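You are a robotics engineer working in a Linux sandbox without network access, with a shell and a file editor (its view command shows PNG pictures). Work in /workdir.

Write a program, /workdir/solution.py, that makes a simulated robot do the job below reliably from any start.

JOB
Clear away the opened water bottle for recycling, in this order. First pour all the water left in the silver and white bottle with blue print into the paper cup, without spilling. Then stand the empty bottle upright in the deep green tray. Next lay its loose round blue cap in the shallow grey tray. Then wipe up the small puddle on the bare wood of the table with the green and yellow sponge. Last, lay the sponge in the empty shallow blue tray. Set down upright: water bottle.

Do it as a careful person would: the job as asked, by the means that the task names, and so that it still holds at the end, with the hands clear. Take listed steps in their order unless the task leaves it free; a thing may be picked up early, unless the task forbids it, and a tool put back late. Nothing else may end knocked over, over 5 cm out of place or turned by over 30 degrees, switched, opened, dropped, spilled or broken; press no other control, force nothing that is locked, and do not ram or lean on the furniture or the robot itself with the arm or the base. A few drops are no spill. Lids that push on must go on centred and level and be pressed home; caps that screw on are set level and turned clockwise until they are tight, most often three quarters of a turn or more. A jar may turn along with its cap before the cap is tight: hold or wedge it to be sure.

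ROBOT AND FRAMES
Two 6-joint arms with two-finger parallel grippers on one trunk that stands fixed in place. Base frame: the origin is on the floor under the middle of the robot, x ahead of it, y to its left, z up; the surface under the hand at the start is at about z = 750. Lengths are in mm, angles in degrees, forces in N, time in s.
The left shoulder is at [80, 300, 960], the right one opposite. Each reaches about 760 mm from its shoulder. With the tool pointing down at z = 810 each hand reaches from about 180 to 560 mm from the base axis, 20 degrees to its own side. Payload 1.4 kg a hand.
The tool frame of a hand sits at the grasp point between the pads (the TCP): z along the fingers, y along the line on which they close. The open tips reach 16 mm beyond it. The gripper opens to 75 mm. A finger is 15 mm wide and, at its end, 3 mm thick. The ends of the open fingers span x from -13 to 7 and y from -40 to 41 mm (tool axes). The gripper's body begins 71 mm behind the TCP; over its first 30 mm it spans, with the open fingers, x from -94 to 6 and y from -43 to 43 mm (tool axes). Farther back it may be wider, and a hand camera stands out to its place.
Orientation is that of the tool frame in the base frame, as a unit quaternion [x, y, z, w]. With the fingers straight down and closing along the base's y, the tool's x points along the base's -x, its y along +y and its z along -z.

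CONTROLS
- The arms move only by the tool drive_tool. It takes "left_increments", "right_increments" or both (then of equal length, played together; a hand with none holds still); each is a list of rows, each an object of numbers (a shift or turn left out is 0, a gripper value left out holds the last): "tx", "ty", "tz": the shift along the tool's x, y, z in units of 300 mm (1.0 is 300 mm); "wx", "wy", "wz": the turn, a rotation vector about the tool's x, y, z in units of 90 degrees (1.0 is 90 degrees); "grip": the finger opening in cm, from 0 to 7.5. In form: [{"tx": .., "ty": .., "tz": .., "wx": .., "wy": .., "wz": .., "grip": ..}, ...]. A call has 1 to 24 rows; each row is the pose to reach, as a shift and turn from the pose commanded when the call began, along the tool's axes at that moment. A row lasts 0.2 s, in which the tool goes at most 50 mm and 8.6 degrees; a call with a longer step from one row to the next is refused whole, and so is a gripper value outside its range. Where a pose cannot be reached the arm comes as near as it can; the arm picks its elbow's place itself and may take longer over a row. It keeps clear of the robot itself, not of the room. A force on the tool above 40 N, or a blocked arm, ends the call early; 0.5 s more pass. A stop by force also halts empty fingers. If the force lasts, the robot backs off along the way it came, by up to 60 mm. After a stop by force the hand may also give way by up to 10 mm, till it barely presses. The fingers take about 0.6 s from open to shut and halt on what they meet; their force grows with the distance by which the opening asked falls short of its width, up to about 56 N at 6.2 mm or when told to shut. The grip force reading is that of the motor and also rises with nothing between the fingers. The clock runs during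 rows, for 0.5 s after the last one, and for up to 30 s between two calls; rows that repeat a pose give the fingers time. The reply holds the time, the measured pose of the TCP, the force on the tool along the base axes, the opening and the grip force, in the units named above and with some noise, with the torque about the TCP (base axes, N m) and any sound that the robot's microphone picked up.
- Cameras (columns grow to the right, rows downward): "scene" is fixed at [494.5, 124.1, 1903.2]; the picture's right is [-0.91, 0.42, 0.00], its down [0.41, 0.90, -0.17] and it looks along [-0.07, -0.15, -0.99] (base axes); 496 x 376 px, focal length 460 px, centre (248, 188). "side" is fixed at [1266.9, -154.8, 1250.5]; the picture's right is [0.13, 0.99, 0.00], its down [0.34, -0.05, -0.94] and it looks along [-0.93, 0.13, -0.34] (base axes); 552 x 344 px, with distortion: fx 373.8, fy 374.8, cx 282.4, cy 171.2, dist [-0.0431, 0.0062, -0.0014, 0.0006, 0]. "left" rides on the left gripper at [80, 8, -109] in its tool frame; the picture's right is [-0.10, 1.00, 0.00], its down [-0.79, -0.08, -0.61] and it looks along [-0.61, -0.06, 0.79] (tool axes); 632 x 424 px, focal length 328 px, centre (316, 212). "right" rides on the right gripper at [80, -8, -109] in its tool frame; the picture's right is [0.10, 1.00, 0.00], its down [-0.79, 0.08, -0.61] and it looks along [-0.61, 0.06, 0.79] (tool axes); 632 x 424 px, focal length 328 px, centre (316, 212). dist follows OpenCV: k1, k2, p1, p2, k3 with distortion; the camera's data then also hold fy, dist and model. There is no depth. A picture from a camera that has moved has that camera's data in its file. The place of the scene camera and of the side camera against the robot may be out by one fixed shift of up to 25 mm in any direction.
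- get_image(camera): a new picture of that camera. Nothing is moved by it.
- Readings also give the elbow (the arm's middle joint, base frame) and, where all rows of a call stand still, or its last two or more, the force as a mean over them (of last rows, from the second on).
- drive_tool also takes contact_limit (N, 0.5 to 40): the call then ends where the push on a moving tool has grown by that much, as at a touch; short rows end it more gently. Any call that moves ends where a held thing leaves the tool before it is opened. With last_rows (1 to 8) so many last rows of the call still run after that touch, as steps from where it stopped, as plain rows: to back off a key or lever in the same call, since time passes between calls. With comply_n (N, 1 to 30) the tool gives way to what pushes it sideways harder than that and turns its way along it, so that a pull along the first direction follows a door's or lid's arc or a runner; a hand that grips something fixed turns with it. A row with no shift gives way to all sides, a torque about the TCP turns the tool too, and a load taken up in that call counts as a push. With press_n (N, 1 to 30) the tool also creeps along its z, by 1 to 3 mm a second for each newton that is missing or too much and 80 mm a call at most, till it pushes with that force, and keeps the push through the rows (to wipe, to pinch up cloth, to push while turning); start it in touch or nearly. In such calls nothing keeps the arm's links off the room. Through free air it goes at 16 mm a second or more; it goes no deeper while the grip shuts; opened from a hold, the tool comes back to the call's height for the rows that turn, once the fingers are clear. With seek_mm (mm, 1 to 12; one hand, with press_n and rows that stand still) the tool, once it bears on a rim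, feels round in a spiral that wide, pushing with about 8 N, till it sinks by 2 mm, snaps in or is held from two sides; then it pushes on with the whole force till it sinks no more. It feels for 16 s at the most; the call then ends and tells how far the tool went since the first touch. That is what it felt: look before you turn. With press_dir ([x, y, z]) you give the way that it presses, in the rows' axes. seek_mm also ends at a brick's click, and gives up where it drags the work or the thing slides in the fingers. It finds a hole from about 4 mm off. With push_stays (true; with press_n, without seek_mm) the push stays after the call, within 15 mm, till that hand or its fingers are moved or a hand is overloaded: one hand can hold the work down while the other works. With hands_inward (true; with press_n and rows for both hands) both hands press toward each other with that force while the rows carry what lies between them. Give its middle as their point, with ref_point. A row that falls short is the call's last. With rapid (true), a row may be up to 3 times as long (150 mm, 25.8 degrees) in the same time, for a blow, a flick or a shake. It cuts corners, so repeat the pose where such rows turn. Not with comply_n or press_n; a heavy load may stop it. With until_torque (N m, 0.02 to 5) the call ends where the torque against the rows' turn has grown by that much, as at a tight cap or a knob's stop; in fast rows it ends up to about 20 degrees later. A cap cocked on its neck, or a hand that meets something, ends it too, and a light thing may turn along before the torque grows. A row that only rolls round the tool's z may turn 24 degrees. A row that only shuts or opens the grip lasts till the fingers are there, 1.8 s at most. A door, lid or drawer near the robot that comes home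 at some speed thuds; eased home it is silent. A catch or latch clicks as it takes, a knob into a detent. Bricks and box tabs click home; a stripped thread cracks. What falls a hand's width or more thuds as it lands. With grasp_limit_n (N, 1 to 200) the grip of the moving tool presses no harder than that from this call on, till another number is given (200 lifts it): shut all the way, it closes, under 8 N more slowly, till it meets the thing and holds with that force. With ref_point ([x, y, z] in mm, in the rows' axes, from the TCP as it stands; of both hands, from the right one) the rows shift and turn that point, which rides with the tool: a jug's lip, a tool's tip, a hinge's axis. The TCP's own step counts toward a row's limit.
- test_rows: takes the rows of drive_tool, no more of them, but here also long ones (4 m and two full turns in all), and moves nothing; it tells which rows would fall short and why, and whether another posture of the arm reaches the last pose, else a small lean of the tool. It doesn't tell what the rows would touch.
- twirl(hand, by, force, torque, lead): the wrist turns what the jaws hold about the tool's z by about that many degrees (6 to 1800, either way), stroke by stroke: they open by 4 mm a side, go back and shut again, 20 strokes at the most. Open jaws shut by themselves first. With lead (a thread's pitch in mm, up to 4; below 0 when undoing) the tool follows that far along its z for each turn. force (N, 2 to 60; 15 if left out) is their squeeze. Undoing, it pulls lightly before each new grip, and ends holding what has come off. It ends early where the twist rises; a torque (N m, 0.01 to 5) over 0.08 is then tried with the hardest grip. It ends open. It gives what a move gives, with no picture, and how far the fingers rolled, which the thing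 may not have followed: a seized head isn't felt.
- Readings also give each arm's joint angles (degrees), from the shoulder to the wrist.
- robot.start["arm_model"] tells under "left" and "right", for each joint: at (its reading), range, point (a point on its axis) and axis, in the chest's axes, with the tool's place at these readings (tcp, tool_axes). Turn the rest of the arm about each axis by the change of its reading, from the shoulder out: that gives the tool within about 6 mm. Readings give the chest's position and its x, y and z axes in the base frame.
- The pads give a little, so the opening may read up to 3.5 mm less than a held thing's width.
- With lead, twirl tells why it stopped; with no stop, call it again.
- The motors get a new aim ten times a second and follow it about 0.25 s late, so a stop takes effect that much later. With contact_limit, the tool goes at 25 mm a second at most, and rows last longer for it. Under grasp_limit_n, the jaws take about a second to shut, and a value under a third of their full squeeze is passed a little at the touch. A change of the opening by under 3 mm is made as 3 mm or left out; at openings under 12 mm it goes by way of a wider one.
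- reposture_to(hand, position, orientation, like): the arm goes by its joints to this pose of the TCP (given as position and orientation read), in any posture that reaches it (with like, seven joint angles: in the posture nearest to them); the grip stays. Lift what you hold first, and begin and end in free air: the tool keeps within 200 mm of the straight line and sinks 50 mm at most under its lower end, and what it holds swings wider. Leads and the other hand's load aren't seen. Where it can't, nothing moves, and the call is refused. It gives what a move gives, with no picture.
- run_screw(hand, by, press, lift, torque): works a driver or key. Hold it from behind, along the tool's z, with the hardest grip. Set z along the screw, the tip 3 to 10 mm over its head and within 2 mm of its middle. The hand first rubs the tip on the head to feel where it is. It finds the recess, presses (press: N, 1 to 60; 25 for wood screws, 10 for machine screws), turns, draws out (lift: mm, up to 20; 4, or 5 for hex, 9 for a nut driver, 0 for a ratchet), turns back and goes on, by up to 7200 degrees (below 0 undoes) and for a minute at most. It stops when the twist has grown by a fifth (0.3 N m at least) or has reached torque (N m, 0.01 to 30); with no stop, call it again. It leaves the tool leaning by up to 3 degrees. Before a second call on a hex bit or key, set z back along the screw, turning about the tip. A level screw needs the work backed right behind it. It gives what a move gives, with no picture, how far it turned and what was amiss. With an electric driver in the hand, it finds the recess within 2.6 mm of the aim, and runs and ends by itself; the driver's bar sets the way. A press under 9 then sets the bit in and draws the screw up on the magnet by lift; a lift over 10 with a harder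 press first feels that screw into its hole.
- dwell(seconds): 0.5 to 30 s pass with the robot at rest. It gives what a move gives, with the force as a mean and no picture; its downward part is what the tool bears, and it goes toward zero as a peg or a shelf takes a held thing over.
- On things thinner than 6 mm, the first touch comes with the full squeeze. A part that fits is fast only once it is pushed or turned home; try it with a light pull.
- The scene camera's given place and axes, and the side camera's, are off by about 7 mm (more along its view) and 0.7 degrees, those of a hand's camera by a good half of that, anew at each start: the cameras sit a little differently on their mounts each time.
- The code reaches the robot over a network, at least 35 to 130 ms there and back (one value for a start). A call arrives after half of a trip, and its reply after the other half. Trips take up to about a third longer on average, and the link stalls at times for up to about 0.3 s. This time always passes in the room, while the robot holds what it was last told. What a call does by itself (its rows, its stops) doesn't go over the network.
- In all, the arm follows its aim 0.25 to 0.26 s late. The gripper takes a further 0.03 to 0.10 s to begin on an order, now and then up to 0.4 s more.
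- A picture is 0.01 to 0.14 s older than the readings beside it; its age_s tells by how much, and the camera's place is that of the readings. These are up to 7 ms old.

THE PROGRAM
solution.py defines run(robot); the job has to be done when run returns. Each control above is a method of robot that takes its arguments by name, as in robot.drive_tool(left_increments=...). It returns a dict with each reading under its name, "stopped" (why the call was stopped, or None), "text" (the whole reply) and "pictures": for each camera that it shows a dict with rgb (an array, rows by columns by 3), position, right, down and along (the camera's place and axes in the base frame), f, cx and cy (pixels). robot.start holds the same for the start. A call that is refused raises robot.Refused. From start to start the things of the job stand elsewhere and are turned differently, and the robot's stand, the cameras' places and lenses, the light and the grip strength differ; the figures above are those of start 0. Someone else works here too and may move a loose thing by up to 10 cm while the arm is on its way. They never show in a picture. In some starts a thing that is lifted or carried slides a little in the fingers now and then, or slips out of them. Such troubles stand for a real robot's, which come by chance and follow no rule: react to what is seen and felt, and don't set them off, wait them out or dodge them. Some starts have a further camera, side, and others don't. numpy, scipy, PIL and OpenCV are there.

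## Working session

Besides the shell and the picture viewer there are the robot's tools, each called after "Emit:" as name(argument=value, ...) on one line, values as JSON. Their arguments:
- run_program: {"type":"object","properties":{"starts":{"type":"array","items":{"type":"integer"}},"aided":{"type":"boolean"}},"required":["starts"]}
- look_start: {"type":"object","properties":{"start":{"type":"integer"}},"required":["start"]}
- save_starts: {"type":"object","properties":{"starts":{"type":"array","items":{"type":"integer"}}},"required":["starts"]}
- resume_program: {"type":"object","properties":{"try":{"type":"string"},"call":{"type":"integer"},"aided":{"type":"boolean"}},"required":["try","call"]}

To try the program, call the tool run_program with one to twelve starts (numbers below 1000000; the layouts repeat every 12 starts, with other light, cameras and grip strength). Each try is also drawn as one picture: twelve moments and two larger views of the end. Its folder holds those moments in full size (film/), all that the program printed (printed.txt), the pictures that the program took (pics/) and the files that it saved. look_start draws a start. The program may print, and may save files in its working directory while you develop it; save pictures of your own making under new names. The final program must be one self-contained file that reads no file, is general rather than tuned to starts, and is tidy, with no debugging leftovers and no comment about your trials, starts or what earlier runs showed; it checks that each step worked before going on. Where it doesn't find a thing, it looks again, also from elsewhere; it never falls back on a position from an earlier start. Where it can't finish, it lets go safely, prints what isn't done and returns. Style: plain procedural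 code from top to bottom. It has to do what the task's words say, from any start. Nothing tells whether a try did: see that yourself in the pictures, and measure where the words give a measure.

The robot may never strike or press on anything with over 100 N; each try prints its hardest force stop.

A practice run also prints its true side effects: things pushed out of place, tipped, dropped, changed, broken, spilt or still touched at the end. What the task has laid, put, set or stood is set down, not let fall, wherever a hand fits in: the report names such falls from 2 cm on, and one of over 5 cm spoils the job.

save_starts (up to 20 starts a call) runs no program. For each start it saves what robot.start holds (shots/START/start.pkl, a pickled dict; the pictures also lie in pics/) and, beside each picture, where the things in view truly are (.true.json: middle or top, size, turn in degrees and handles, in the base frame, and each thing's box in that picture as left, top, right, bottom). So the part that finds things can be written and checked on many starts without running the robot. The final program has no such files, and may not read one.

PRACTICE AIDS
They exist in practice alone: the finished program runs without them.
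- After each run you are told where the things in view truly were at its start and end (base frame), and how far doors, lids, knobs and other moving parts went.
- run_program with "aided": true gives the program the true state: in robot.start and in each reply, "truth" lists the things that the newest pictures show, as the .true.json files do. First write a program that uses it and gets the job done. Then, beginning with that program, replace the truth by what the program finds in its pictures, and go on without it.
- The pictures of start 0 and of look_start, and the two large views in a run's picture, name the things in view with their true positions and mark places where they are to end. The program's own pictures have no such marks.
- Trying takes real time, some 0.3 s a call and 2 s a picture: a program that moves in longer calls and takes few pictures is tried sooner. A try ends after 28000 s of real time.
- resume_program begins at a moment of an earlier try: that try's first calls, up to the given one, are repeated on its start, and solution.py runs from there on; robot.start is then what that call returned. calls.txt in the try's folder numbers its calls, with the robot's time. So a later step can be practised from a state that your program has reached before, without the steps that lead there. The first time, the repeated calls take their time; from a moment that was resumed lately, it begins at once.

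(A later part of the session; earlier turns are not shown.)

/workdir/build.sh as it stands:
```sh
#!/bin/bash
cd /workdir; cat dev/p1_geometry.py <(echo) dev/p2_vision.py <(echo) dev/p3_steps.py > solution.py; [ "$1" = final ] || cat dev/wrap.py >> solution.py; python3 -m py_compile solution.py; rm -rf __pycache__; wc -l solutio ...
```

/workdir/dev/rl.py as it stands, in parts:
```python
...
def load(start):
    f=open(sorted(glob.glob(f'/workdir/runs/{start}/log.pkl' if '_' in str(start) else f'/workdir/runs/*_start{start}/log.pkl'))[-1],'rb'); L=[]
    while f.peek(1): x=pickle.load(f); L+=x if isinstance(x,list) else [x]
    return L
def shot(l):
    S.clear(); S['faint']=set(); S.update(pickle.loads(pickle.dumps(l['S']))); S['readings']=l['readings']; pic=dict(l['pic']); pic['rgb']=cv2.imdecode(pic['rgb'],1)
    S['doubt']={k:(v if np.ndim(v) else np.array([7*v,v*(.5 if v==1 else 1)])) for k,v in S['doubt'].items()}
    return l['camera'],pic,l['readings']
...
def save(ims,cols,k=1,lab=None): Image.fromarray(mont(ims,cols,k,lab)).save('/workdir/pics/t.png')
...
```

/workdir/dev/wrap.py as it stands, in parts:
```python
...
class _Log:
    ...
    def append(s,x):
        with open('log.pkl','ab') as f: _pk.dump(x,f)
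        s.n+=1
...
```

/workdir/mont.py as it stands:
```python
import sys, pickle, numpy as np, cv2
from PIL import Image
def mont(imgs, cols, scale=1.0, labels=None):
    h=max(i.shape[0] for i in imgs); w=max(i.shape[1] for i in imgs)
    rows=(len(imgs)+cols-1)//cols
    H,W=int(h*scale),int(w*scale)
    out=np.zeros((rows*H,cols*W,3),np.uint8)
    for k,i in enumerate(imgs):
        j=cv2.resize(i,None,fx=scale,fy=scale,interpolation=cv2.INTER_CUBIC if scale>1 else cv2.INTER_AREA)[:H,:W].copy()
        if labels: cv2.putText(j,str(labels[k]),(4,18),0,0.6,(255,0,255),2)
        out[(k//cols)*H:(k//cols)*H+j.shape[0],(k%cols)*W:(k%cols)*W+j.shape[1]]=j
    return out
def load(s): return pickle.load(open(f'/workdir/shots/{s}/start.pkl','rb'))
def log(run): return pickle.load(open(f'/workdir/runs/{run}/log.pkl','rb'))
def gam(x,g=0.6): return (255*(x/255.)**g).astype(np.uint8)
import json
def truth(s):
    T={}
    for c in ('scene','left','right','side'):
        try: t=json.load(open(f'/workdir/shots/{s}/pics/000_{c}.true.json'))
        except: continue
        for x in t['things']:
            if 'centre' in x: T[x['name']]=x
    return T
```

Emit:
run_program(starts=[902,905,908,809,711,703])

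```text
start 902: the program ran to its end; ended at 428 s after 309 calls; force stops 0; side effects: none; picture: runs/029_start902/film.png
truly, at the start (base frame, mm): water can middle [547.0, 147.0, 840.0], turned 50.0 degrees; paper cup middle [507.0, -10.0, 806.0], turned 90.0 degrees; green dice tray top [447.0, 283.0, 752.0], turned 178.0 degrees; water can cap middle [360.0, -50.0, 758.0], turned -90.0 degrees; grey plate tray top [540.0, -250.0, 752.0], turned 0.0 degrees; sponge middle [374.0, -151.0, 766.0]; blue card tray top [379.0, -327.0, 752.0], turned -88.0 degrees; blue card tray middle [379.0, -327.0, 755.0], turned -178.0 degrees; green dice tray middle [447.0, 283.0, 764.0], turned 88.0 degrees; grey plate tray middle [540.0, -250.0, 756.0], turned -90.0 degrees; laminated guide board middle [657.0, 380.0, 752.0], turned 180.0 degrees; white charging plug middle [661.0, -385.0, 754.0], turned 90.0 degrees; round power plug middle [660.0, -185.0, 755.0], turned 90.0 degrees; chip card reader middle [650.0, -466.0, 771.0], turned -180.0 degrees; touchscreen wallet side button middle [631.0, -57.0, 757.0], slid to -0.0 (shut 0.0, open 0.0); rubber stamp middle [610.0, -580.0, 790.0], turned -90.0 degrees
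truly, at the end (base frame, mm): water can middle [452.0, 280.0, 842.0], turned 75.0 degrees; paper cup middle [507.0, -10.0, 806.0], turned 90.0 degrees; green dice tray top [447.0, 283.0, 752.0], turned 178.0 degrees; water can cap middle [542.0, -247.0, 760.0], turned -93.0 degrees; grey plate tray top [540.0, -250.0, 752.0], turned 0.0 degrees; sponge middle [381.0, -331.0, 768.0]; blue card tray top [379.0, -331.0, 752.0], turned -88.0 degrees; spray bottle trigger middle [360.0, -688.0, 975.0], turned to -0.0 degrees (shut 0.0, open 20.0); spray bottle middle [360.0, -725.0, 885.0], turned -90.0 degrees; blue card tray middle [379.0, -331.0, 755.0], turned -178.0 degrees; green dice tray middle [447.0, 283.0, 764.0], turned 88.0 degrees
truly, parts that move: touchscreen wallet side button slides from 0 (shut) to 0 (open) mm: -0 at the start, -0 to -0 on the way, -0 at the end; spray bottle trigger turns from 0 (shut) to 20 (open) degrees: -0 at the start, -0 to -0 on the way, -0 at the end; cased miner fan turns from 0 (shut) to 360 (open) degrees: 0 at the start, 0 to 0 on the way, 0 at the end
call 308 All done.

start 905: the program ran to its end; ended at 499 s after 381 calls; force stops 0; side effects: none; picture: runs/029_start905/film.png
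truly, at the start (base frame, mm): water can middle [421.0, 177.0, 840.0], turned -29.0 degrees; paper cup middle [553.0, -1.0, 806.0], turned 1.0 degrees; green dice tray top [438.0, 396.0, 752.0], turned 45.0 degrees; water can cap middle [410.0, -50.0, 758.0], turned -90.0 degrees; grey plate tray top [600.0, -264.0, 752.0], turned 96.0 degrees; sponge middle [454.0, -245.0, 766.0]; blue card tray top [557.0, -401.0, 752.0], turned 88.0 degrees; green dice tray middle [438.0, 396.0, 764.0], turned -45.0 degrees; blue card tray middle [557.0, -401.0, 755.0], turned -2.0 degrees; grey plate tray middle [600.0, -264.0, 756.0], turned 6.0 degrees; laminated guide board middle [707.0, 380.0, 752.0], turned 180.0 degrees; white charging plug middle [711.0, -385.0, 754.0], turned 90.0 degrees; round power plug middle [710.0, -185.0, 755.0], turned 90.0 degrees; chip card reader middle [700.0, -466.0, 771.0], turned -180.0 degrees; spray bottle trigger middle [410.0, -688.0, 975.0], turned to -0.0 degrees (shut 0.0, open 20.0); rubber stamp middle [660.0, -580.0, 790.0], turned -90.0 degrees
truly, at the end (base frame, mm): water can middle [445.0, 391.0, 842.0], turned 62.0 degrees; paper cup middle [553.0, -1.0, 806.0], turned 1.0 degrees; green dice tray top [438.0, 396.0, 752.0], turned 45.0 degrees; water can cap middle [596.0, -264.0, 760.0], turned -94.0 degrees; grey plate tray top [599.0, -264.0, 752.0], turned 96.0 degrees; sponge middle [556.0, -416.0, 768.0]; blue card tray top [554.0, -417.0, 752.0], turned 90.0 degrees; spray bottle trigger middle [410.0, -688.0, 975.0], turned to -0.0 degrees (shut 0.0, open 20.0); spray bottle middle [410.0, -725.0, 885.0], turned -90.0 degrees; green dice tray middle [438.0, 396.0, 764.0], turned -45.0 degrees
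truly, parts that move: spray bottle trigger turns from 0 (shut) to 20 (open) degrees: -0 at the start, -0 to -0 on the way, -0 at the end; cased miner fan turns from 0 (shut) to 360 (open) degrees: 0 at the start, 0 to 0 on the way, 0 at the end
call 307 lay_sponge: the sponge is not in the blue tray
call 380 All done.

start 908: the program ran to its end; ended at 459 s after 354 calls; force stops 0; side effects: none; picture: runs/029_start908/film.png
truly, at the start (base frame, mm): water can middle [482.0, 174.0, 840.0], turned 135.0 degrees; paper cup middle [545.0, 53.0, 806.0], turned 20.0 degrees; green dice tray top [534.0, 339.0, 752.0], turned -91.0 degrees; water can cap middle [410.0, 0.0, 758.0], turned -90.0 degrees; grey plate tray top [546.0, -197.0, 752.0], turned 11.0 degrees; sponge middle [384.0, -151.0, 766.0]; blue card tray top [448.0, -356.0, 752.0], turned -91.0 degrees; blue card tray middle [448.0, -356.0, 755.0], turned 179.0 degrees; green dice tray middle [534.0, 339.0, 764.0], turned 179.0 degrees; grey plate tray middle [546.0, -197.0, 756.0], turned -79.0 degrees; white charging plug middle [711.0, -335.0, 754.0], turned 90.0 degrees; chip card reader middle [700.0, -416.0, 771.0], turned -180.0 degrees; laminated guide board middle [707.0, 430.0, 752.0], turned 180.0 degrees; rubber stamp middle [660.0, -530.0, 790.0], turned -90.0 degrees; round power plug middle [710.0, -135.0, 755.0], turned 90.0 degrees; spray bottle middle [410.0, -675.0, 885.0], turned -90.0 degrees
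truly, at the end (base frame, mm): water can middle [538.0, 335.0, 842.0], turned 154.0 degrees; paper cup middle [545.0, 53.0, 806.0], turned 20.0 degrees; green dice tray top [534.0, 339.0, 752.0], turned -91.0 degrees; water can cap middle [547.0, -207.0, 760.0], turned -102.0 degrees; grey plate tray top [546.0, -197.0, 752.0], turned 11.0 degrees; sponge middle [448.0, -359.0, 768.0]; blue card tray top [448.0, -358.0, 752.0], turned -90.0 degrees; spray bottle middle [410.0, -675.0, 885.0], turned -90.0 degrees; blue card tray middle [448.0, -358.0, 755.0], turned 180.0 degrees
truly, parts that move: cased miner fan turns from 0 (shut) to 360 (open) degrees: 0 at the start, 0 to 0 on the way, 0 at the end
call 47 pour: the bottle has shifted too far in the fingers
call 353 All done.

start 809: the program ran to its end; ended at 399 s after 303 calls; force stops 0; side effects: none; picture: runs/029_start809/film.png
truly, at the start (base frame, mm): water can middle [421.0, 177.0, 840.0], turned -29.0 degrees; paper cup middle [553.0, -1.0, 806.0], turned 1.0 degrees; green dice tray top [438.0, 396.0, 752.0], turned 45.0 degrees; water can cap middle [410.0, -50.0, 758.0], turned -90.0 degrees; grey plate tray top [600.0, -264.0, 752.0], turned 96.0 degrees; sponge middle [454.0, -245.0, 766.0]; blue card tray top [557.0, -401.0, 752.0], turned 88.0 degrees; green dice tray middle [438.0, 396.0, 764.0], turned -45.0 degrees; blue card tray middle [557.0, -401.0, 755.0], turned -2.0 degrees; grey plate tray middle [600.0, -264.0, 756.0], turned 6.0 degrees; laminated guide board middle [707.0, 380.0, 752.0], turned 180.0 degrees; white charging plug middle [711.0, -385.0, 754.0], turned 90.0 degrees; round power plug middle [710.0, -185.0, 755.0], turned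 90.0 degrees; chip card reader middle [700.0, -466.0, 771.0], turned -180.0 degrees; spray bottle trigger middle [410.0, -688.0, 975.0], turned to -0.0 degrees (shut 0.0, open 20.0); rubber stamp middle [660.0, -580.0, 790.0], turned -90.0 degrees
truly, at the end (base frame, mm): water can middle [440.0, 391.0, 842.0], turned 63.0 degrees; paper cup middle [553.0, -1.0, 806.0], turned 1.0 degrees; green dice tray top [438.0, 396.0, 752.0], turned 45.0 degrees; water can cap middle [601.0, -264.0, 760.0], turned -92.0 degrees; grey plate tray top [600.0, -264.0, 752.0], turned 96.0 degrees; sponge middle [557.0, -405.0, 768.0]; blue card tray top [557.0, -405.0, 752.0], turned 89.0 degrees; spray bottle trigger middle [410.0, -688.0, 975.0], turned to -0.0 degrees (shut 0.0, open 20.0); spray bottle middle [410.0, -725.0, 885.0], turned -90.0 degrees; green dice tray middle [438.0, 396.0, 764.0], turned -45.0 degrees
truly, parts that move: spray bottle trigger turns from 0 (shut) to 20 (open) degrees: -0 at the start, -0 to -0 on the way, -0 at the end; cased miner fan turns from 0 (shut) to 360 (open) degrees: 0 at the start, 0 to 0 on the way, 0 at the end
call 302 All done.

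start 711: the program ran to its end; ended at 374 s after 295 calls; force stops 0; side effects: none; picture: runs/029_start711/film.png
truly, at the start (base frame, mm): water can middle [442.0, 3.0, 840.0], turned -13.0 degrees; paper cup middle [594.0, -19.0, 806.0], turned 27.0 degrees; green dice tray top [459.0, 250.0, 752.0], turned -83.0 degrees; water can cap middle [410.0, -100.0, 758.0], turned -90.0 degrees; grey plate tray top [590.0, -300.0, 752.0], turned 0.0 degrees; sponge middle [430.0, -201.0, 766.0]; blue card tray top [416.0, -355.0, 752.0], turned 10.0 degrees; blue card tray middle [416.0, -355.0, 755.0], turned -80.0 degrees; green dice tray middle [459.0, 250.0, 764.0], turned -173.0 degrees; grey plate tray middle [590.0, -300.0, 756.0], turned -90.0 degrees; laminated guide board middle [707.0, 330.0, 752.0], turned 180.0 degrees; round power plug middle [710.0, -235.0, 755.0], turned 90.0 degrees; white charging plug middle [711.0, -435.0, 754.0], turned 90.0 degrees; black touchscreen wallet middle [716.0, -137.0, 756.0], turned -169.0 degrees; chip card reader middle [700.0, -516.0, 771.0], turned -180.0 degrees; orange opening pick middle [727.0, -104.0, 751.0], turned 176.0 degrees
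truly, at the end (base frame, mm): water can middle [457.0, 242.0, 842.0], turned 35.0 degrees; paper cup middle [594.0, -19.0, 806.0], turned 27.0 degrees; green dice tray top [459.0, 250.0, 752.0], turned -83.0 degrees; water can cap middle [593.0, -303.0, 760.0], turned -49.0 degrees; grey plate tray top [590.0, -300.0, 752.0], turned 0.0 degrees; sponge middle [417.0, -353.0, 768.0]; blue card tray top [419.0, -355.0, 752.0], turned 10.0 degrees; spray bottle trigger middle [410.0, -738.0, 975.0], turned to -0.0 degrees (shut 0.0, open 20.0); blue card tray middle [419.0, -355.0, 755.0], turned -80.0 degrees; spray bottle middle [410.0, -775.0, 885.0], turned -90.0 degrees
truly, parts that move: spray bottle trigger turns from 0 (shut) to 20 (open) degrees: -0 at the start, -0 to -0 on the way, -0 at the end; cased miner fan turns from 0 (shut) to 360 (open) degrees: 0 at the start, 0 to 0 on the way, 0 at the end
call 294 All done.

start 703: the program ran to its end; ended at 400 s after 289 calls; force stops 0; side effects: none; picture: runs/029_start703/film.png
truly, at the start (base frame, mm): water can middle [420.0, 127.0, 840.0], turned 170.0 degrees; paper cup middle [450.0, 21.0, 806.0], turned 162.0 degrees; green dice tray top [411.0, 397.0, 752.0], turned 131.0 degrees; water can cap middle [360.0, -50.0, 758.0], turned -90.0 degrees; grey plate tray top [540.0, -250.0, 752.0], turned 0.0 degrees; sponge middle [340.0, -156.0, 766.0]; blue card tray top [495.0, -380.0, 752.0], turned -178.0 degrees; green dice tray middle [411.0, 397.0, 764.0], turned 41.0 degrees; blue card tray middle [495.0, -380.0, 755.0], turned 92.0 degrees; grey plate tray middle [540.0, -250.0, 756.0], turned -90.0 degrees; white charging plug middle [661.0, -385.0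, 754.0], turned 90.0 degrees; laminated guide board middle [657.0, 380.0, 752.0], turned 180.0 degrees; round power plug middle [660.0, -185.0, 755.0], turned 90.0 degrees; chip card reader middle [650.0, -466.0, 771.0], turned -180.0 degrees; touchscreen wallet side button middle [631.0, -57.0, 757.0], slid to -0.0 (shut 0.0, open 0.0); rubber stamp middle [610.0, -580.0, 790.0], turned -90.0 degrees
truly, at the end (base frame, mm): water can middle [412.0, 395.0, 842.0], turned -79.0 degrees; paper cup middle [450.0, 21.0, 806.0], turned 162.0 degrees; green dice tray top [411.0, 397.0, 752.0], turned 131.0 degrees; water can cap middle [539.0, -251.0, 760.0], turned -126.0 degrees; grey plate tray top [540.0, -250.0, 752.0], turned 0.0 degrees; sponge middle [497.0, -380.0, 768.0]; blue card tray top [498.0, -380.0, 752.0], turned -178.0 degrees; spray bottle trigger middle [360.0, -688.0, 975.0], turned to -0.0 degrees (shut 0.0, open 20.0); green dice tray middle [411.0, 397.0, 764.0], turned 41.0 degrees; spray bottle middle [360.0, -725.0, 885.0], turned -90.0 degrees; blue card tray middle [498.0, -380.0, 755.0], turned 92.0 degrees
truly, parts that move: touchscreen wallet side button slides from 0 (shut) to 0 (open) mm: -0 at the start, -0 to -0 on the way, -0 at the end; spray bottle trigger turns from 0 (shut) to 20 (open) degrees: -0 at the start, -0 to -0 on the way, -0 at the end; cased miner fan turns from 0 (shut) to 360 (open) degrees: 0 at the start, 0 to 0 on the way, 0 at the end
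call 288 All done.
```

```bash
cd /workdir; ./py dev/tdrop.py runs/029_start* 2>/dev/null; cp pics/t.png pics/t1.png; for s in 902 905 908 809 711 703; do echo == $s; grep "traygap\| wet\|END" runs/029_start$s/dev.txt | tail -n +5 | sed 's/ \+/ /g' | paste -sd' ' | sed 's/traygap//g; s/END/\n/g' | cut -c1-170; done; grep -n "sponge" runs/029_start905/dev.txt | grep "load\|look\|\*\*\*" | cut -c1-170 | head -60
```

```text
== 902
  [43. 37.] cup [45.] h 8    [29. 29.] cup [31.] h 9    [28. 31.] cup [56.] h 9    [35. 55.] cup [73.] h 7   
   [39. 33.] cup [51.] h 9    [23. 24.] cup [37.] h 8    [21. 26.] cup [61.] h 9    [32. 51.] cup [79.] h 6   
   [62. 58.] cup [13.] h 24    [52. 53.] cup [19.] h 24    [53. 49.] cup [45.] h 24    [53. 71.] cup [61.] h 23   
   [32. 26.] cup [47.] h 23    [14. 14.] cup [34.] h 23    [19. 13.] cup [60.] h 23    [27. 50.] cup [72.] h 23   
   [71. 70.] cup [18.] h 23    [62. 61.] cup [23.] h 23    [59. 54.] cup [42.] h 23    [58. 76.] cup [59.] h 23   
   [36. 35.] cup [19.] h 39    [28. 27.] cup [20.] h 38    [27. 24.] cup [68.] h 37    [32. 57.] cup [77.] h 39   
  wet right 0 0.85  wet scene 0 0.89
== 905
  [53. 50.] cup [56.] h 19    [44. 44.] cup [36.] h 18    [44. 42.] cup [69.] h 18    [48. 61.] cup [84.] h 18   
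   [40. 40.] cup [35.] h -12    [32. 33.] cup [40.] h -11    [58. 67.] cup [45.] h -10    [68. 71.] cup [66.] h -13   
   [42. 44.] cup [50.] h 34    [39. 37.] cup [36.] h 33    [32. 32.] cup [76.] h 32    [41. 56.] cup [82.] h 34   
   [73. 71.] cup [19.] h 33    [66. 67.] cup [21.] h 33    [73. 70.] cup [57.] h 32    [76. 85.] cup [67.] h 34   
   [38. 35.] cup [69.] h 18    [27. 27.] cup [54.] h 18    [26. 24.] cup [68.] h 18    [35. 50.] cup [80.] h 18   
   [71. 66.] cup [40.] h 18    [62. 62.] cup [19.] h 18    [60. 61.] cup [58.] h 19    [62. 74.] cup [72.] h 19   
  wet right 0 0.81  wet scene 0 0.92
== 908
  [46. 37.] cup [44.] h 5    [30. 29.] cup [31.] h 6    [31. 30.] cup [50.] h 7    [32. 55.] cup [72.] h 4   
   [35. 28.] cup [57.] h 7    [16. 18.] cup [45.] h 6    [17. 17.] cup [60.] h 6    [21. 48.] cup [58.] h 3   
   [48. 43.] cup [19.] h 35    [37. 37.] cup [20.] h 35    [23. 21.] cup [48.] h 34    [30. 47.] cup [65.] h 36   
   [37. 28.] cup [55.] h 5    [18. 18.] cup [43.] h 6    [19. 18.] cup [59.] h 7    [24. 48.] cup [61.] h 5   
   [57. 47.] cup [33.] h 6    [42. 41.] cup [19.] h 6    [43. 42.] cup [41.] h 7    [42. 64.] cup [61.] h 4   
   [35. 28.] cup [57.] h 6    [17. 18.] cup [44.] h 5    [17. 17.] cup [61.] h 6    [21. 49.] cup [59.] h 3   
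  wet right 0 0.91  wet scene 0 0.88
== 809
  [51. 47.] cup [49.] h 22    [40. 41.] cup [34.] h 22    [41. 39.] cup [69.] h 21    [44. 57.] cup [84.] h 22   
   [71. 69.] cup [27.] h 22    [65. 65.] cup [17.] h 22    [66. 65.] cup [54.] h 22    [69. 78.] cup [65.] h 22   
   [38. 33.] cup [71.] h 22    [24. 24.] cup [49.] h 22    [27. 23.] cup [68.] h 21    [32. 47.] cup [78.] h 22   
   [64. 61.] cup [16.] h 37    [56. 56.] cup [17.] h 36    [57. 59.] cup [64.] h 36    [66. 70.] cup [71.] h 39   
   [46. 43.] cup [41.] h 37    [37. 36.] cup [28.] h 36    [29. 32.] cup [75.] h 36    [43. 53.] cup [83.] h 38   
   [62. 62.] cup [22.] h 67    [57. 58.] cup [27.] h 66    [27. 38.] cup [77.] h 66    [49. 45.] cup [92.] h 70   
  wet right 0 0.88  wet scene 0 0.87
== 711
  [41. 34.] cup [83.] h 15    [23. 26.] cup [75.] h 15    [23. 28.] cup [82.] h 15    [40. 50.] cup [96.] h 16   
   [75. 70.] cup [43.] h 16    [66. 66.] cup [38.] h 16    [65. 69.] cup [94.] h 15    [71. 79.] cup [108.] h 15   
   [28. 27.] cup [63.] h 16    [13. 15.] cup [56.] h 16    [13. 10.] cup [52.] h 15    [20. 45.] cup [59.] h 16   
   [68. 65.] cup [51.] h 15    [59. 60.] cup [43.] h 16    [58. 62.] cup [100.] h 16    [65. 73.] cup [113.] h 16   
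   [27. 27.] cup [61.] h 16    [10. 15.] cup [57.] h 16    [13. 10.] cup [52.] h 15    [21. 46.] cup [58.] h 16   
   [69. 62.] cup [37.] h 31    [58. 58.] cup [38.] h 31    [57. 56.] cup [106.] h 30    [64. 72.] cup [118.] h 32   
  wet right 0 0.93  wet scene 0 1.0
== 703
  [56. 52.] cup [58.] h 38    [48. 47.] cup [39.] h 37    [45. 42.] cup [70.] h 36    [48. 67.] cup [84.] h 39   
   [41. 34.] cup [71.] h 8    [24. 25.] cup [65.] h 8    [24. 27.] cup [70.] h 8    [32. 52.] cup [80.] h 6   
   [69. 62.] cup [41.] h 24    [58. 57.] cup [37.] h 23    [59. 56.] cup [52.] h 23    [58. 76.] cup [68.] h 23   
   [35. 28.] cup [72.] h 23    [16. 17.] cup [64.] h 23    [21. 15.] cup [62.] h 22    [26. 51.] cup [71.] h 23   
   [72. 67.] cup [36.] h 23    [63. 63.] cup [31.] h 23    [66. 62.] cup [45.] h 23    [63. 82.] cup [62.] h 23   
   [23. 25.] cup [63.] h 23    [ 9. 13.] cup [59.] h 23    [13. 12.] cup [53.] h 22    [22. 47.] cup [56.] h 23   
  wet right 0 0.92  wet scene 0 1.0
168:  look 54 wipe/fetch/find right sponge -> spong,cap,blue ,grey   d [ 1.7 -3.5  2.3] tilt [ 0.4 -2.2 -2.5]
170:  look 55 wipe/fetch/stays right sponge -> spong  d [ 4.   2.2 -2.2] tilt [ 0.6 -2.6 -2.5]
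176:  look 56 wipe/fetch/home_in/stays right sponge -> spong  d [-1.8  0.   0.3] tilt [ 0.8 -2.7 -2.5]
179:  look 57 wipe/fetch/home_in/stays right sponge -> spong  d [-0.3 -1.7 -0.2] tilt [ 1.  -2.9 -2.5]
190:  load 59 wipe/fetch/check_load sponge True 0.59 [-1.5 -0.6  3.8] [ 0.1  0.4 -0. ]
288:  load 63 wipe/check_load sponge True 0.56 [-1.4 -1.   3.4] [1.  0.7 1. ]
294:  load 66 lay_sponge/fetch sponge True 0.58 [-2.6 -1.5  4.8] [ 1.5 -0.2  1.2]
295:  look 67 lay_sponge/find scene  -> bottl,cup,cap,green,grey  
297:  look 68 lay_sponge/find right blue tray -> blue   d [-3.7 -0.8  1. ] tilt [ 1.  -3.  -2.5]
299:  load 69 lay_sponge/check_load sponge True 0.53 [-2.4 -0.5  4.8] [-0.1 -0.7 -0.6]
300:  look 70 lay_sponge/stays right blue tray -> blue   d [ 4.3  0.  -3. ] tilt [ 1.  -3.2 -2.5]
304:  look 71 lay_sponge/home_in/stays right blue tray -> blue   d [0.5 0.8 0.6] tilt [ 1.  -3.2 -2.5]
305:  load 72 lay_sponge/check_load sponge True 0.52 [-1.3 -0.4  4.2] [-0.1 -0.7 -0.6]
329:  look 73 lay_sponge/check_in right sponge+blue tray -> blue  MISS d [1.  2.4 0.3] tilt [ 1.1 -3.3 -2.5]
330:  look 74 lay_sponge/check_in scene sponge+blue tray -> bottl,cup,cap,green,grey  MISS
331:  look 75 lay_sponge/check_in/find scene  -> bottl,cup,cap,green,grey  
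333:  look 76 lay_sponge/check_in/find right sponge -> spong,cap,blue ,grey   d [-6.8 -2.7 -0.4] tilt [ 1.1 -3.3 -2.5] MOVED sponge[33.6  0.5 11.9]
335:  look 77 lay_sponge/check_in/find right sponge -> spong,cap,blue ,grey   d [-1.  -0.8 -0. ] tilt [ 0.9 -3.4 -2.6]
336:*** lay_sponge: the sponge is not in the blue tray
337:  look 78 lay_sponge/fetch/find scene  -> bottl,cup,cap,spong,green,grey  
339:  look 79 lay_sponge/fetch/find right sponge -> spong,cap,blue ,grey   d [-1.4  0.9  0.2] tilt [ 0.7 -3.4 -2.6]
341:  look 80 lay_sponge/fetch/stays right sponge -> spong,blue   d [ 5.8 -1.  -6.2] tilt [ 1.2 -3.5 -2.6]
349:  look 81 lay_sponge/fetch/home_in/stays right sponge -> spong,blue   d [ 1.   1.4 -0.9] tilt [ 1.1 -3.5 -2.6]
352:  look 82 lay_sponge/fetch/home_in/stays right sponge -> spong,blue   d [-0.1  0.4 -0.7] tilt [ 0.9 -3.4 -2.6]
354:  look 83 lay_sponge/fetch/home_in/stays right sponge -> spong,blue   d [0.4 0.2 0.2] tilt [ 0.8 -3.4 -2.6]
365:  load 85 lay_sponge/fetch/check_load sponge True 0.43 [0.  0.2 2.4] [-1.2  1.2 -0.2]
366:  look 86 lay_sponge/find scene  -> bottl,cup,cap,green,grey  
368:  look 87 lay_sponge/find right blue tray -> blue   d [-3.7  2.8  7. ] tilt [ 0.6 -3.4 -2.6]
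370:  load 88 lay_sponge/check_load sponge True 0.41 [-0.3 -0.1  2.7] [-1.8  1.3  0.3]
371:  look 89 lay_sponge/stays right blue tray -> blue   d [ 4.8 -1.  -2.4] tilt [ 0.8 -3.7 -2.6]
377:  look 90 lay_sponge/home_in/stays right blue tray -> blue   d [-0.2  1.5  3. ] tilt [ 0.9 -3.7 -2.6]
378:  load 91 lay_sponge/check_load sponge True 0.48 [1.  1.7 3.1] [-1.7 -0.4 -2.2]
400:  look 92 lay_sponge/check_in right sponge+blue tray -> spong MISS d [-0.9  0.3 -3.8] tilt [ 0.2 -3.9 -2.6]
404:  look 95 confirm scene sponge+blue tray -> bottl,cup,cap,spong,green,grey  MISS
407:  look 97 confirm/find right sponge -> spong,cap,blue ,grey   d [-6.7 -4.8  0.2] tilt [ 0.8 -3.9 -2.7]
```

View /workdir/pics/t1.png

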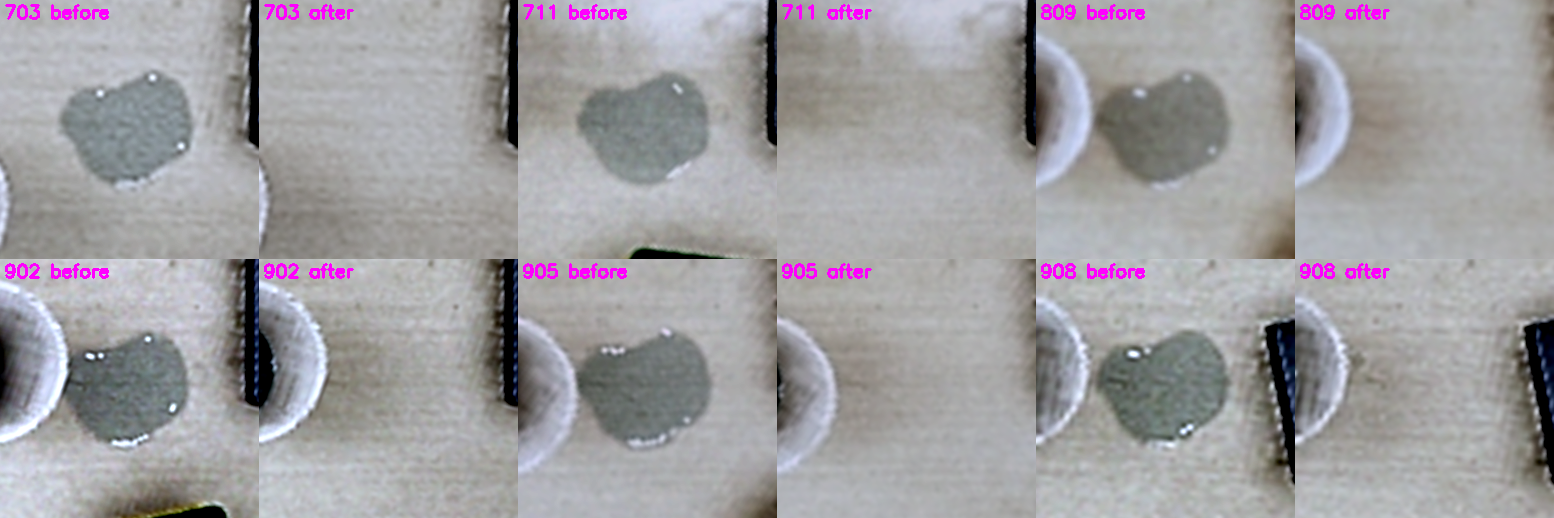

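```bash
cd /workdir; sed -n 301,330p runs/029_start905/dev.txt | sed 's/lay_sponge/ls/' | cut -c1-170; grep -n "see_water.*->" runs/029_start908/dev.txt | cut -c1-100; ./py - <<'EOF'
from rl import *
L=load('029_start905'); M=load('029_start908')
ii=[i for i,l in enumerate(M) if 'see_water' in l['who']]
ims=[shot(L[i])[1]['rgb'] for i in (72,73,76)]; lab=['905:72','905:73','905:76']
for i in (ii[0],ii[2]):
    ims.append(cv2.resize(shot(M[i])[1]['rgb'][20:232,316:632],(632,424),interpolation=cv2.INTER_CUBIC)); lab.append(f'908:{i}')
ims.append(shot(M[ii[2]+2])[1]['rgb'] if M[ii[2]+2]['camera']=='right' else ims[-1]); lab.append('908 next')
save(ims,3,.85,lab)
EOF
```

```text
 go 273 ls/home_in/creep right 1 t 381.8 at [ 555.5 -375.6  819.8] err [ -3.9  -1.7 -10.1] 1.1 F [-0.4, 0.2, -2.4] w 44.8 5.0
 go 274 ls/home_in/creep right 1 t 382.6 at [ 558.9 -378.4  825.3] err [ 2.9  0.5 -0.1] 0.4 F [9.1, 1.8, -1.8] w 44.8 5.5
 go 275 ls/home_in/creep right 1 t 383.4 at [ 552.2 -385.5  821.6] err [-0.4 -1.5  0.6] 0.2 F [8.0, 1.2, -1.1] w 44.8 5.3
  look 71 ls/home_in/stays right blue tray -> blue   d [0.5 0.8 0.6] tilt [ 1.  -3.2 -2.5]
  load 72 ls/check_load sponge True 0.52 [-1.3 -0.4  4.2] [-0.1 -0.7 -0.6]
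 go 278 ls/creep right 1 t 386.1 at [ 552.2 -388.6  819.7] err [-0.8  0.2  0.5] 0.4 F [-0.1, 0.4, -0.2] w 44.8 5.2
 go 279 ls/creep right 1 t 386.9 at [ 551.9 -393.6  819. ] err [-1.2 -0.9  2.9] 0.3 F [-8.6, -1.2, -1.3] w 44.8 5.4
 go 280 ls/creep right 1 t 387.7 at [ 555.1 -395.9  816.3] err [1.9 0.8 3.3] 0.8 F [-5.9, 0.7, -0.2] w 44.8 5.1
 go 281 ls/creep right 1 t 388.6 at [ 554.  -400.4  814.3] err [0.7 0.2 4.4] 0.7 F [-2.3, 1.3, 0.4] w 44.8 5.2
 go 282 ls/creep right 1 t 389.4 at [ 551.7 -404.3  805.1] err [-1.7  0.3 -1.8] 0.8 F [-7.7, 1.0, -0.1] w 44.8 5.1
 go 283 ls/creep right 1 t 390.4 at [ 555.  -409.2  804.2] err [ 1.5 -0.7  0.4] 0.5 F [-11.9, 1.3, 0.4] w 44.8 5.8
 go 284 ls/creep right 1 t 391.3 at [ 555.3 -408.9  801.9] err [ 1.8 -0.4 -1.8] 0.5 F [0.4, 0.1, 0.3] w 44.8 5.4
 go 285 ls/creep right 1 t 392.2 at [ 551.4 -407.8  800.4] err [-2.1  0.7 -3.4] 0.6 F [-1.7, -1.1, 0.2] w 44.8 4.9
 go 286 ls/creep right 1 t 393.0 at [ 552.4 -408.3  801.3] err [-1.   0.2 -2.5] 0.4 F [6.2, 0.7, 0.1] w 44.8 5.1
 go 287 ls/creep right 1 t 393.8 at [ 554.  -408.4  801.4] err [1.1 0.  4.6] 0.3 F [1.1, -0.2, 1.2] w 44.8 5.1
 go 288 ls/creep right 1 t 394.6 at [ 555.6 -408.9  798. ] err [ 2.1 -0.4  5.8] 0.7 F [-3.6, -0.2, 1.0] w 44.8 5.2
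 go 289 ls/creep right 1 t 395.4 at [ 553.3 -409.6  792.7] err [-0.2 -1.1  0.4] 0.2 F [-2.6, 0.1, 0.2] w 44.8 5.0
 go 290 ls/creep right 1 t 396.2 at [ 553.9 -411.4  792.8] err [0.4 1.6 0.3] 0.2 F [-0.9, 0.5, 2.0] w 44.8 4.9
 go 291 ls/creep right 1 t 397.1 at [ 552.2 -417.   790.5] err [-1.4 -0.5 -1.7] 0.4 F [-7.6, 0.6, 0.4] w 44.8 5.2
 go 292 ls/creep right 1 t 397.9 at [ 553.3 -417.6  787.9] err [ 0.6 -2.2 -0.6] 0.5 F [-2.3, -0.2, 0.8] w 44.8 5.1
 go 293 ls/creep right 1 t 398.6 at [ 551.8 -414.2  784.3] err [-1.3 -0.4 -2.2] 0.5 F [5.9, -0.3, -1.1] w 44.8 5.3
 go 294 ls/creep right 1 t 399.5 at [ 553.3 -411.6  785.5] err [-0.2  0.6  1.1] 0.2 F [-3.9, -1.0, 1.9] w 44.8 5.0
 grip 295 right 75.0 -> 74.8 0.1
 go 296 ls/release/creep right 1 t 401.5 at [ 551.  -411.5  785.7] err [-2.3  0.1 -7.9] 0.6 F [0.1, -0.3, -1.5] w 74.8 0.0
 go 297 ls/release/creep right 2 t 402.5 at [ 549.3 -410.2  794.3] err [-4.1  1.4 -7.3] 1.4 F [1.2, -1.8, -2.6] w 74.8 0.1
 go 298 ls/release/creep right 2 t 403.7 at [ 555.2 -410.9  809.4] err [ 1.8  0.7 -0.1] 0.4 F [-2.4, -0.8, -2.1] w 74.8 0.1
 go 299 ls/release right 7 t 405.8 at [ 551.6 -374.2  846.4] err [-0.1 -2.3  3.3] 0.6 F [2.5, -1.0, -1.7] w 74.8 0.0
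 grip 300 right 75.0 -> 74.8 0.0
  look 73 ls/check_in right sponge+blue tray -> blue  MISS d [1.  2.4 0.3] tilt [ 1.1 -3.3 -2.5]
  look 74 ls/check_in scene sponge+blue tray -> bottl,cup,cap,green,grey  MISS
236:  look 73 wipe/see_water right  -> cap,cup  d [-2.1 -7.2  4.1] tilt [ 1.5 -0.4  0. ]
238:  look 74 wipe/see_water scene  -> bottl,cup,cap,green,grey ,blue  
337:  look 76 wipe/see_water right  -> cap,cup  d [-1.1 -2.   1.2] tilt [ 1.4 -0.4  0.1]
339:  look 77 wipe/see_water scene  -> bottl,cup,cap,green,grey ,blue  
```

View /workdir/pics/t.png

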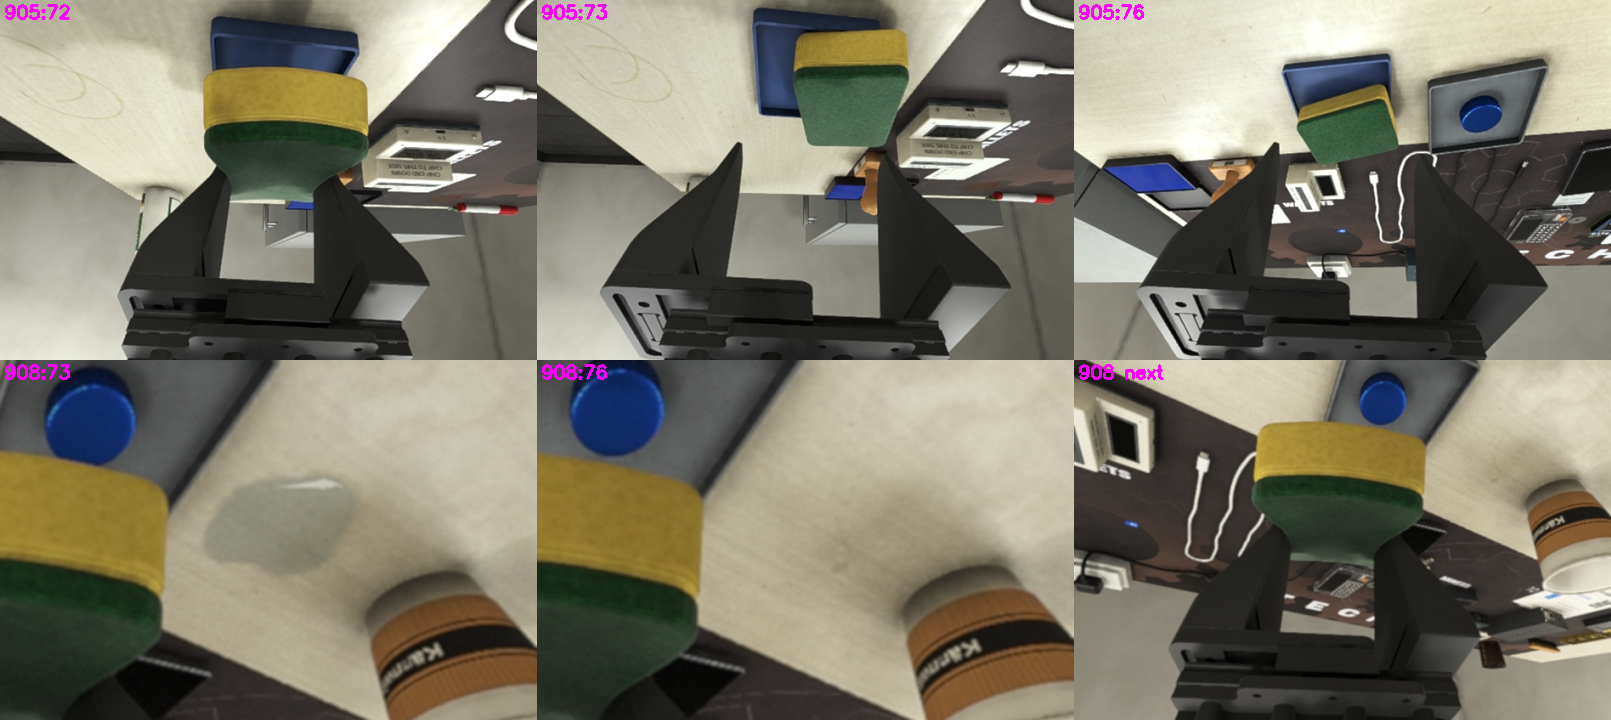

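```bash
cd /workdir; ./build.sh final; diff keep_final_v1.py solution.py; md5sum solution.py; awk 'length>115' solution.py | wc -l; grep -n "open(\|pickle\|truth\|_p(" solution.py
```

```text
1457 solution.py
63a64,65
> # How far round the water there may be splashes too faint to see.
> SPLASH = 10.0
1283c1285,1288
<     """The clear strokes that draw the sponge back over wet points: (from, to, how well each is wiped, cost)."""
---
>     """The clear strokes that draw the sponge back over wet points: (from, to, how well each is wiped, cost).
> 
>     The soft arm strays from the lane in a sideways stroke, which therefore needs more room.
>     """
1288,1289c1293,1294
<         steps = np.arange(x.max() - 26, min(x.min(), x.max() - 70) - 41, -8)
<         for lane in np.arange(y.min() - 24, y.max() + 25, 6):
---
>         steps = np.arange(x.max() - 36, min(x.min(), x.max() - 90) - 31, -8)
>         for lane in np.arange(y.min() - 14, y.max() + 15, 6):
1292c1297
<             gaps = np.minimum(free_room('right', path, ('table',)),
---
>             gaps = np.minimum(free_room('right', path, ('table',)) - 3 - abs(turn) / 6,
1306,1308c1311,1318
<     """Draw the sponge over wet points stroke by stroke; pushed, it would dig in and bend the wrist."""
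<     strokes, left = strokes_over(wet), np.ones(len(wet))
<     for _ in range(4 if any(stroke[2].any() for stroke in strokes) else 0):
---
>     """Draw the sponge over wet points and round them; pushed, it would dig in and bend the wrist."""
>     away = wet - wet.mean(axis=0)
>     splashes = wet + SPLASH * away / np.linalg.norm(away, axis=1, keepdims=True).clip(1)
>     strokes, left = strokes_over(np.vstack([wet, splashes])), np.repeat([1.0, 0.4], len(wet))
>     reach = np.max([np.zeros(len(left))] + [stroke[2] for stroke in strokes], axis=0)
>     for _ in range(6):
>         if (left * reach).max() < 0.2:
>             break
1310c1320,1321
<         travel('right', raised(first, 35))
---
>         travel('right', raised(last, 35))
>         slide('right', raised(first, 35))
1317,1318d1327
<         if left.max() < 0.2:
<             break
c2bba63769c7740e50eadf89cc59d7db  solution.py
0
```

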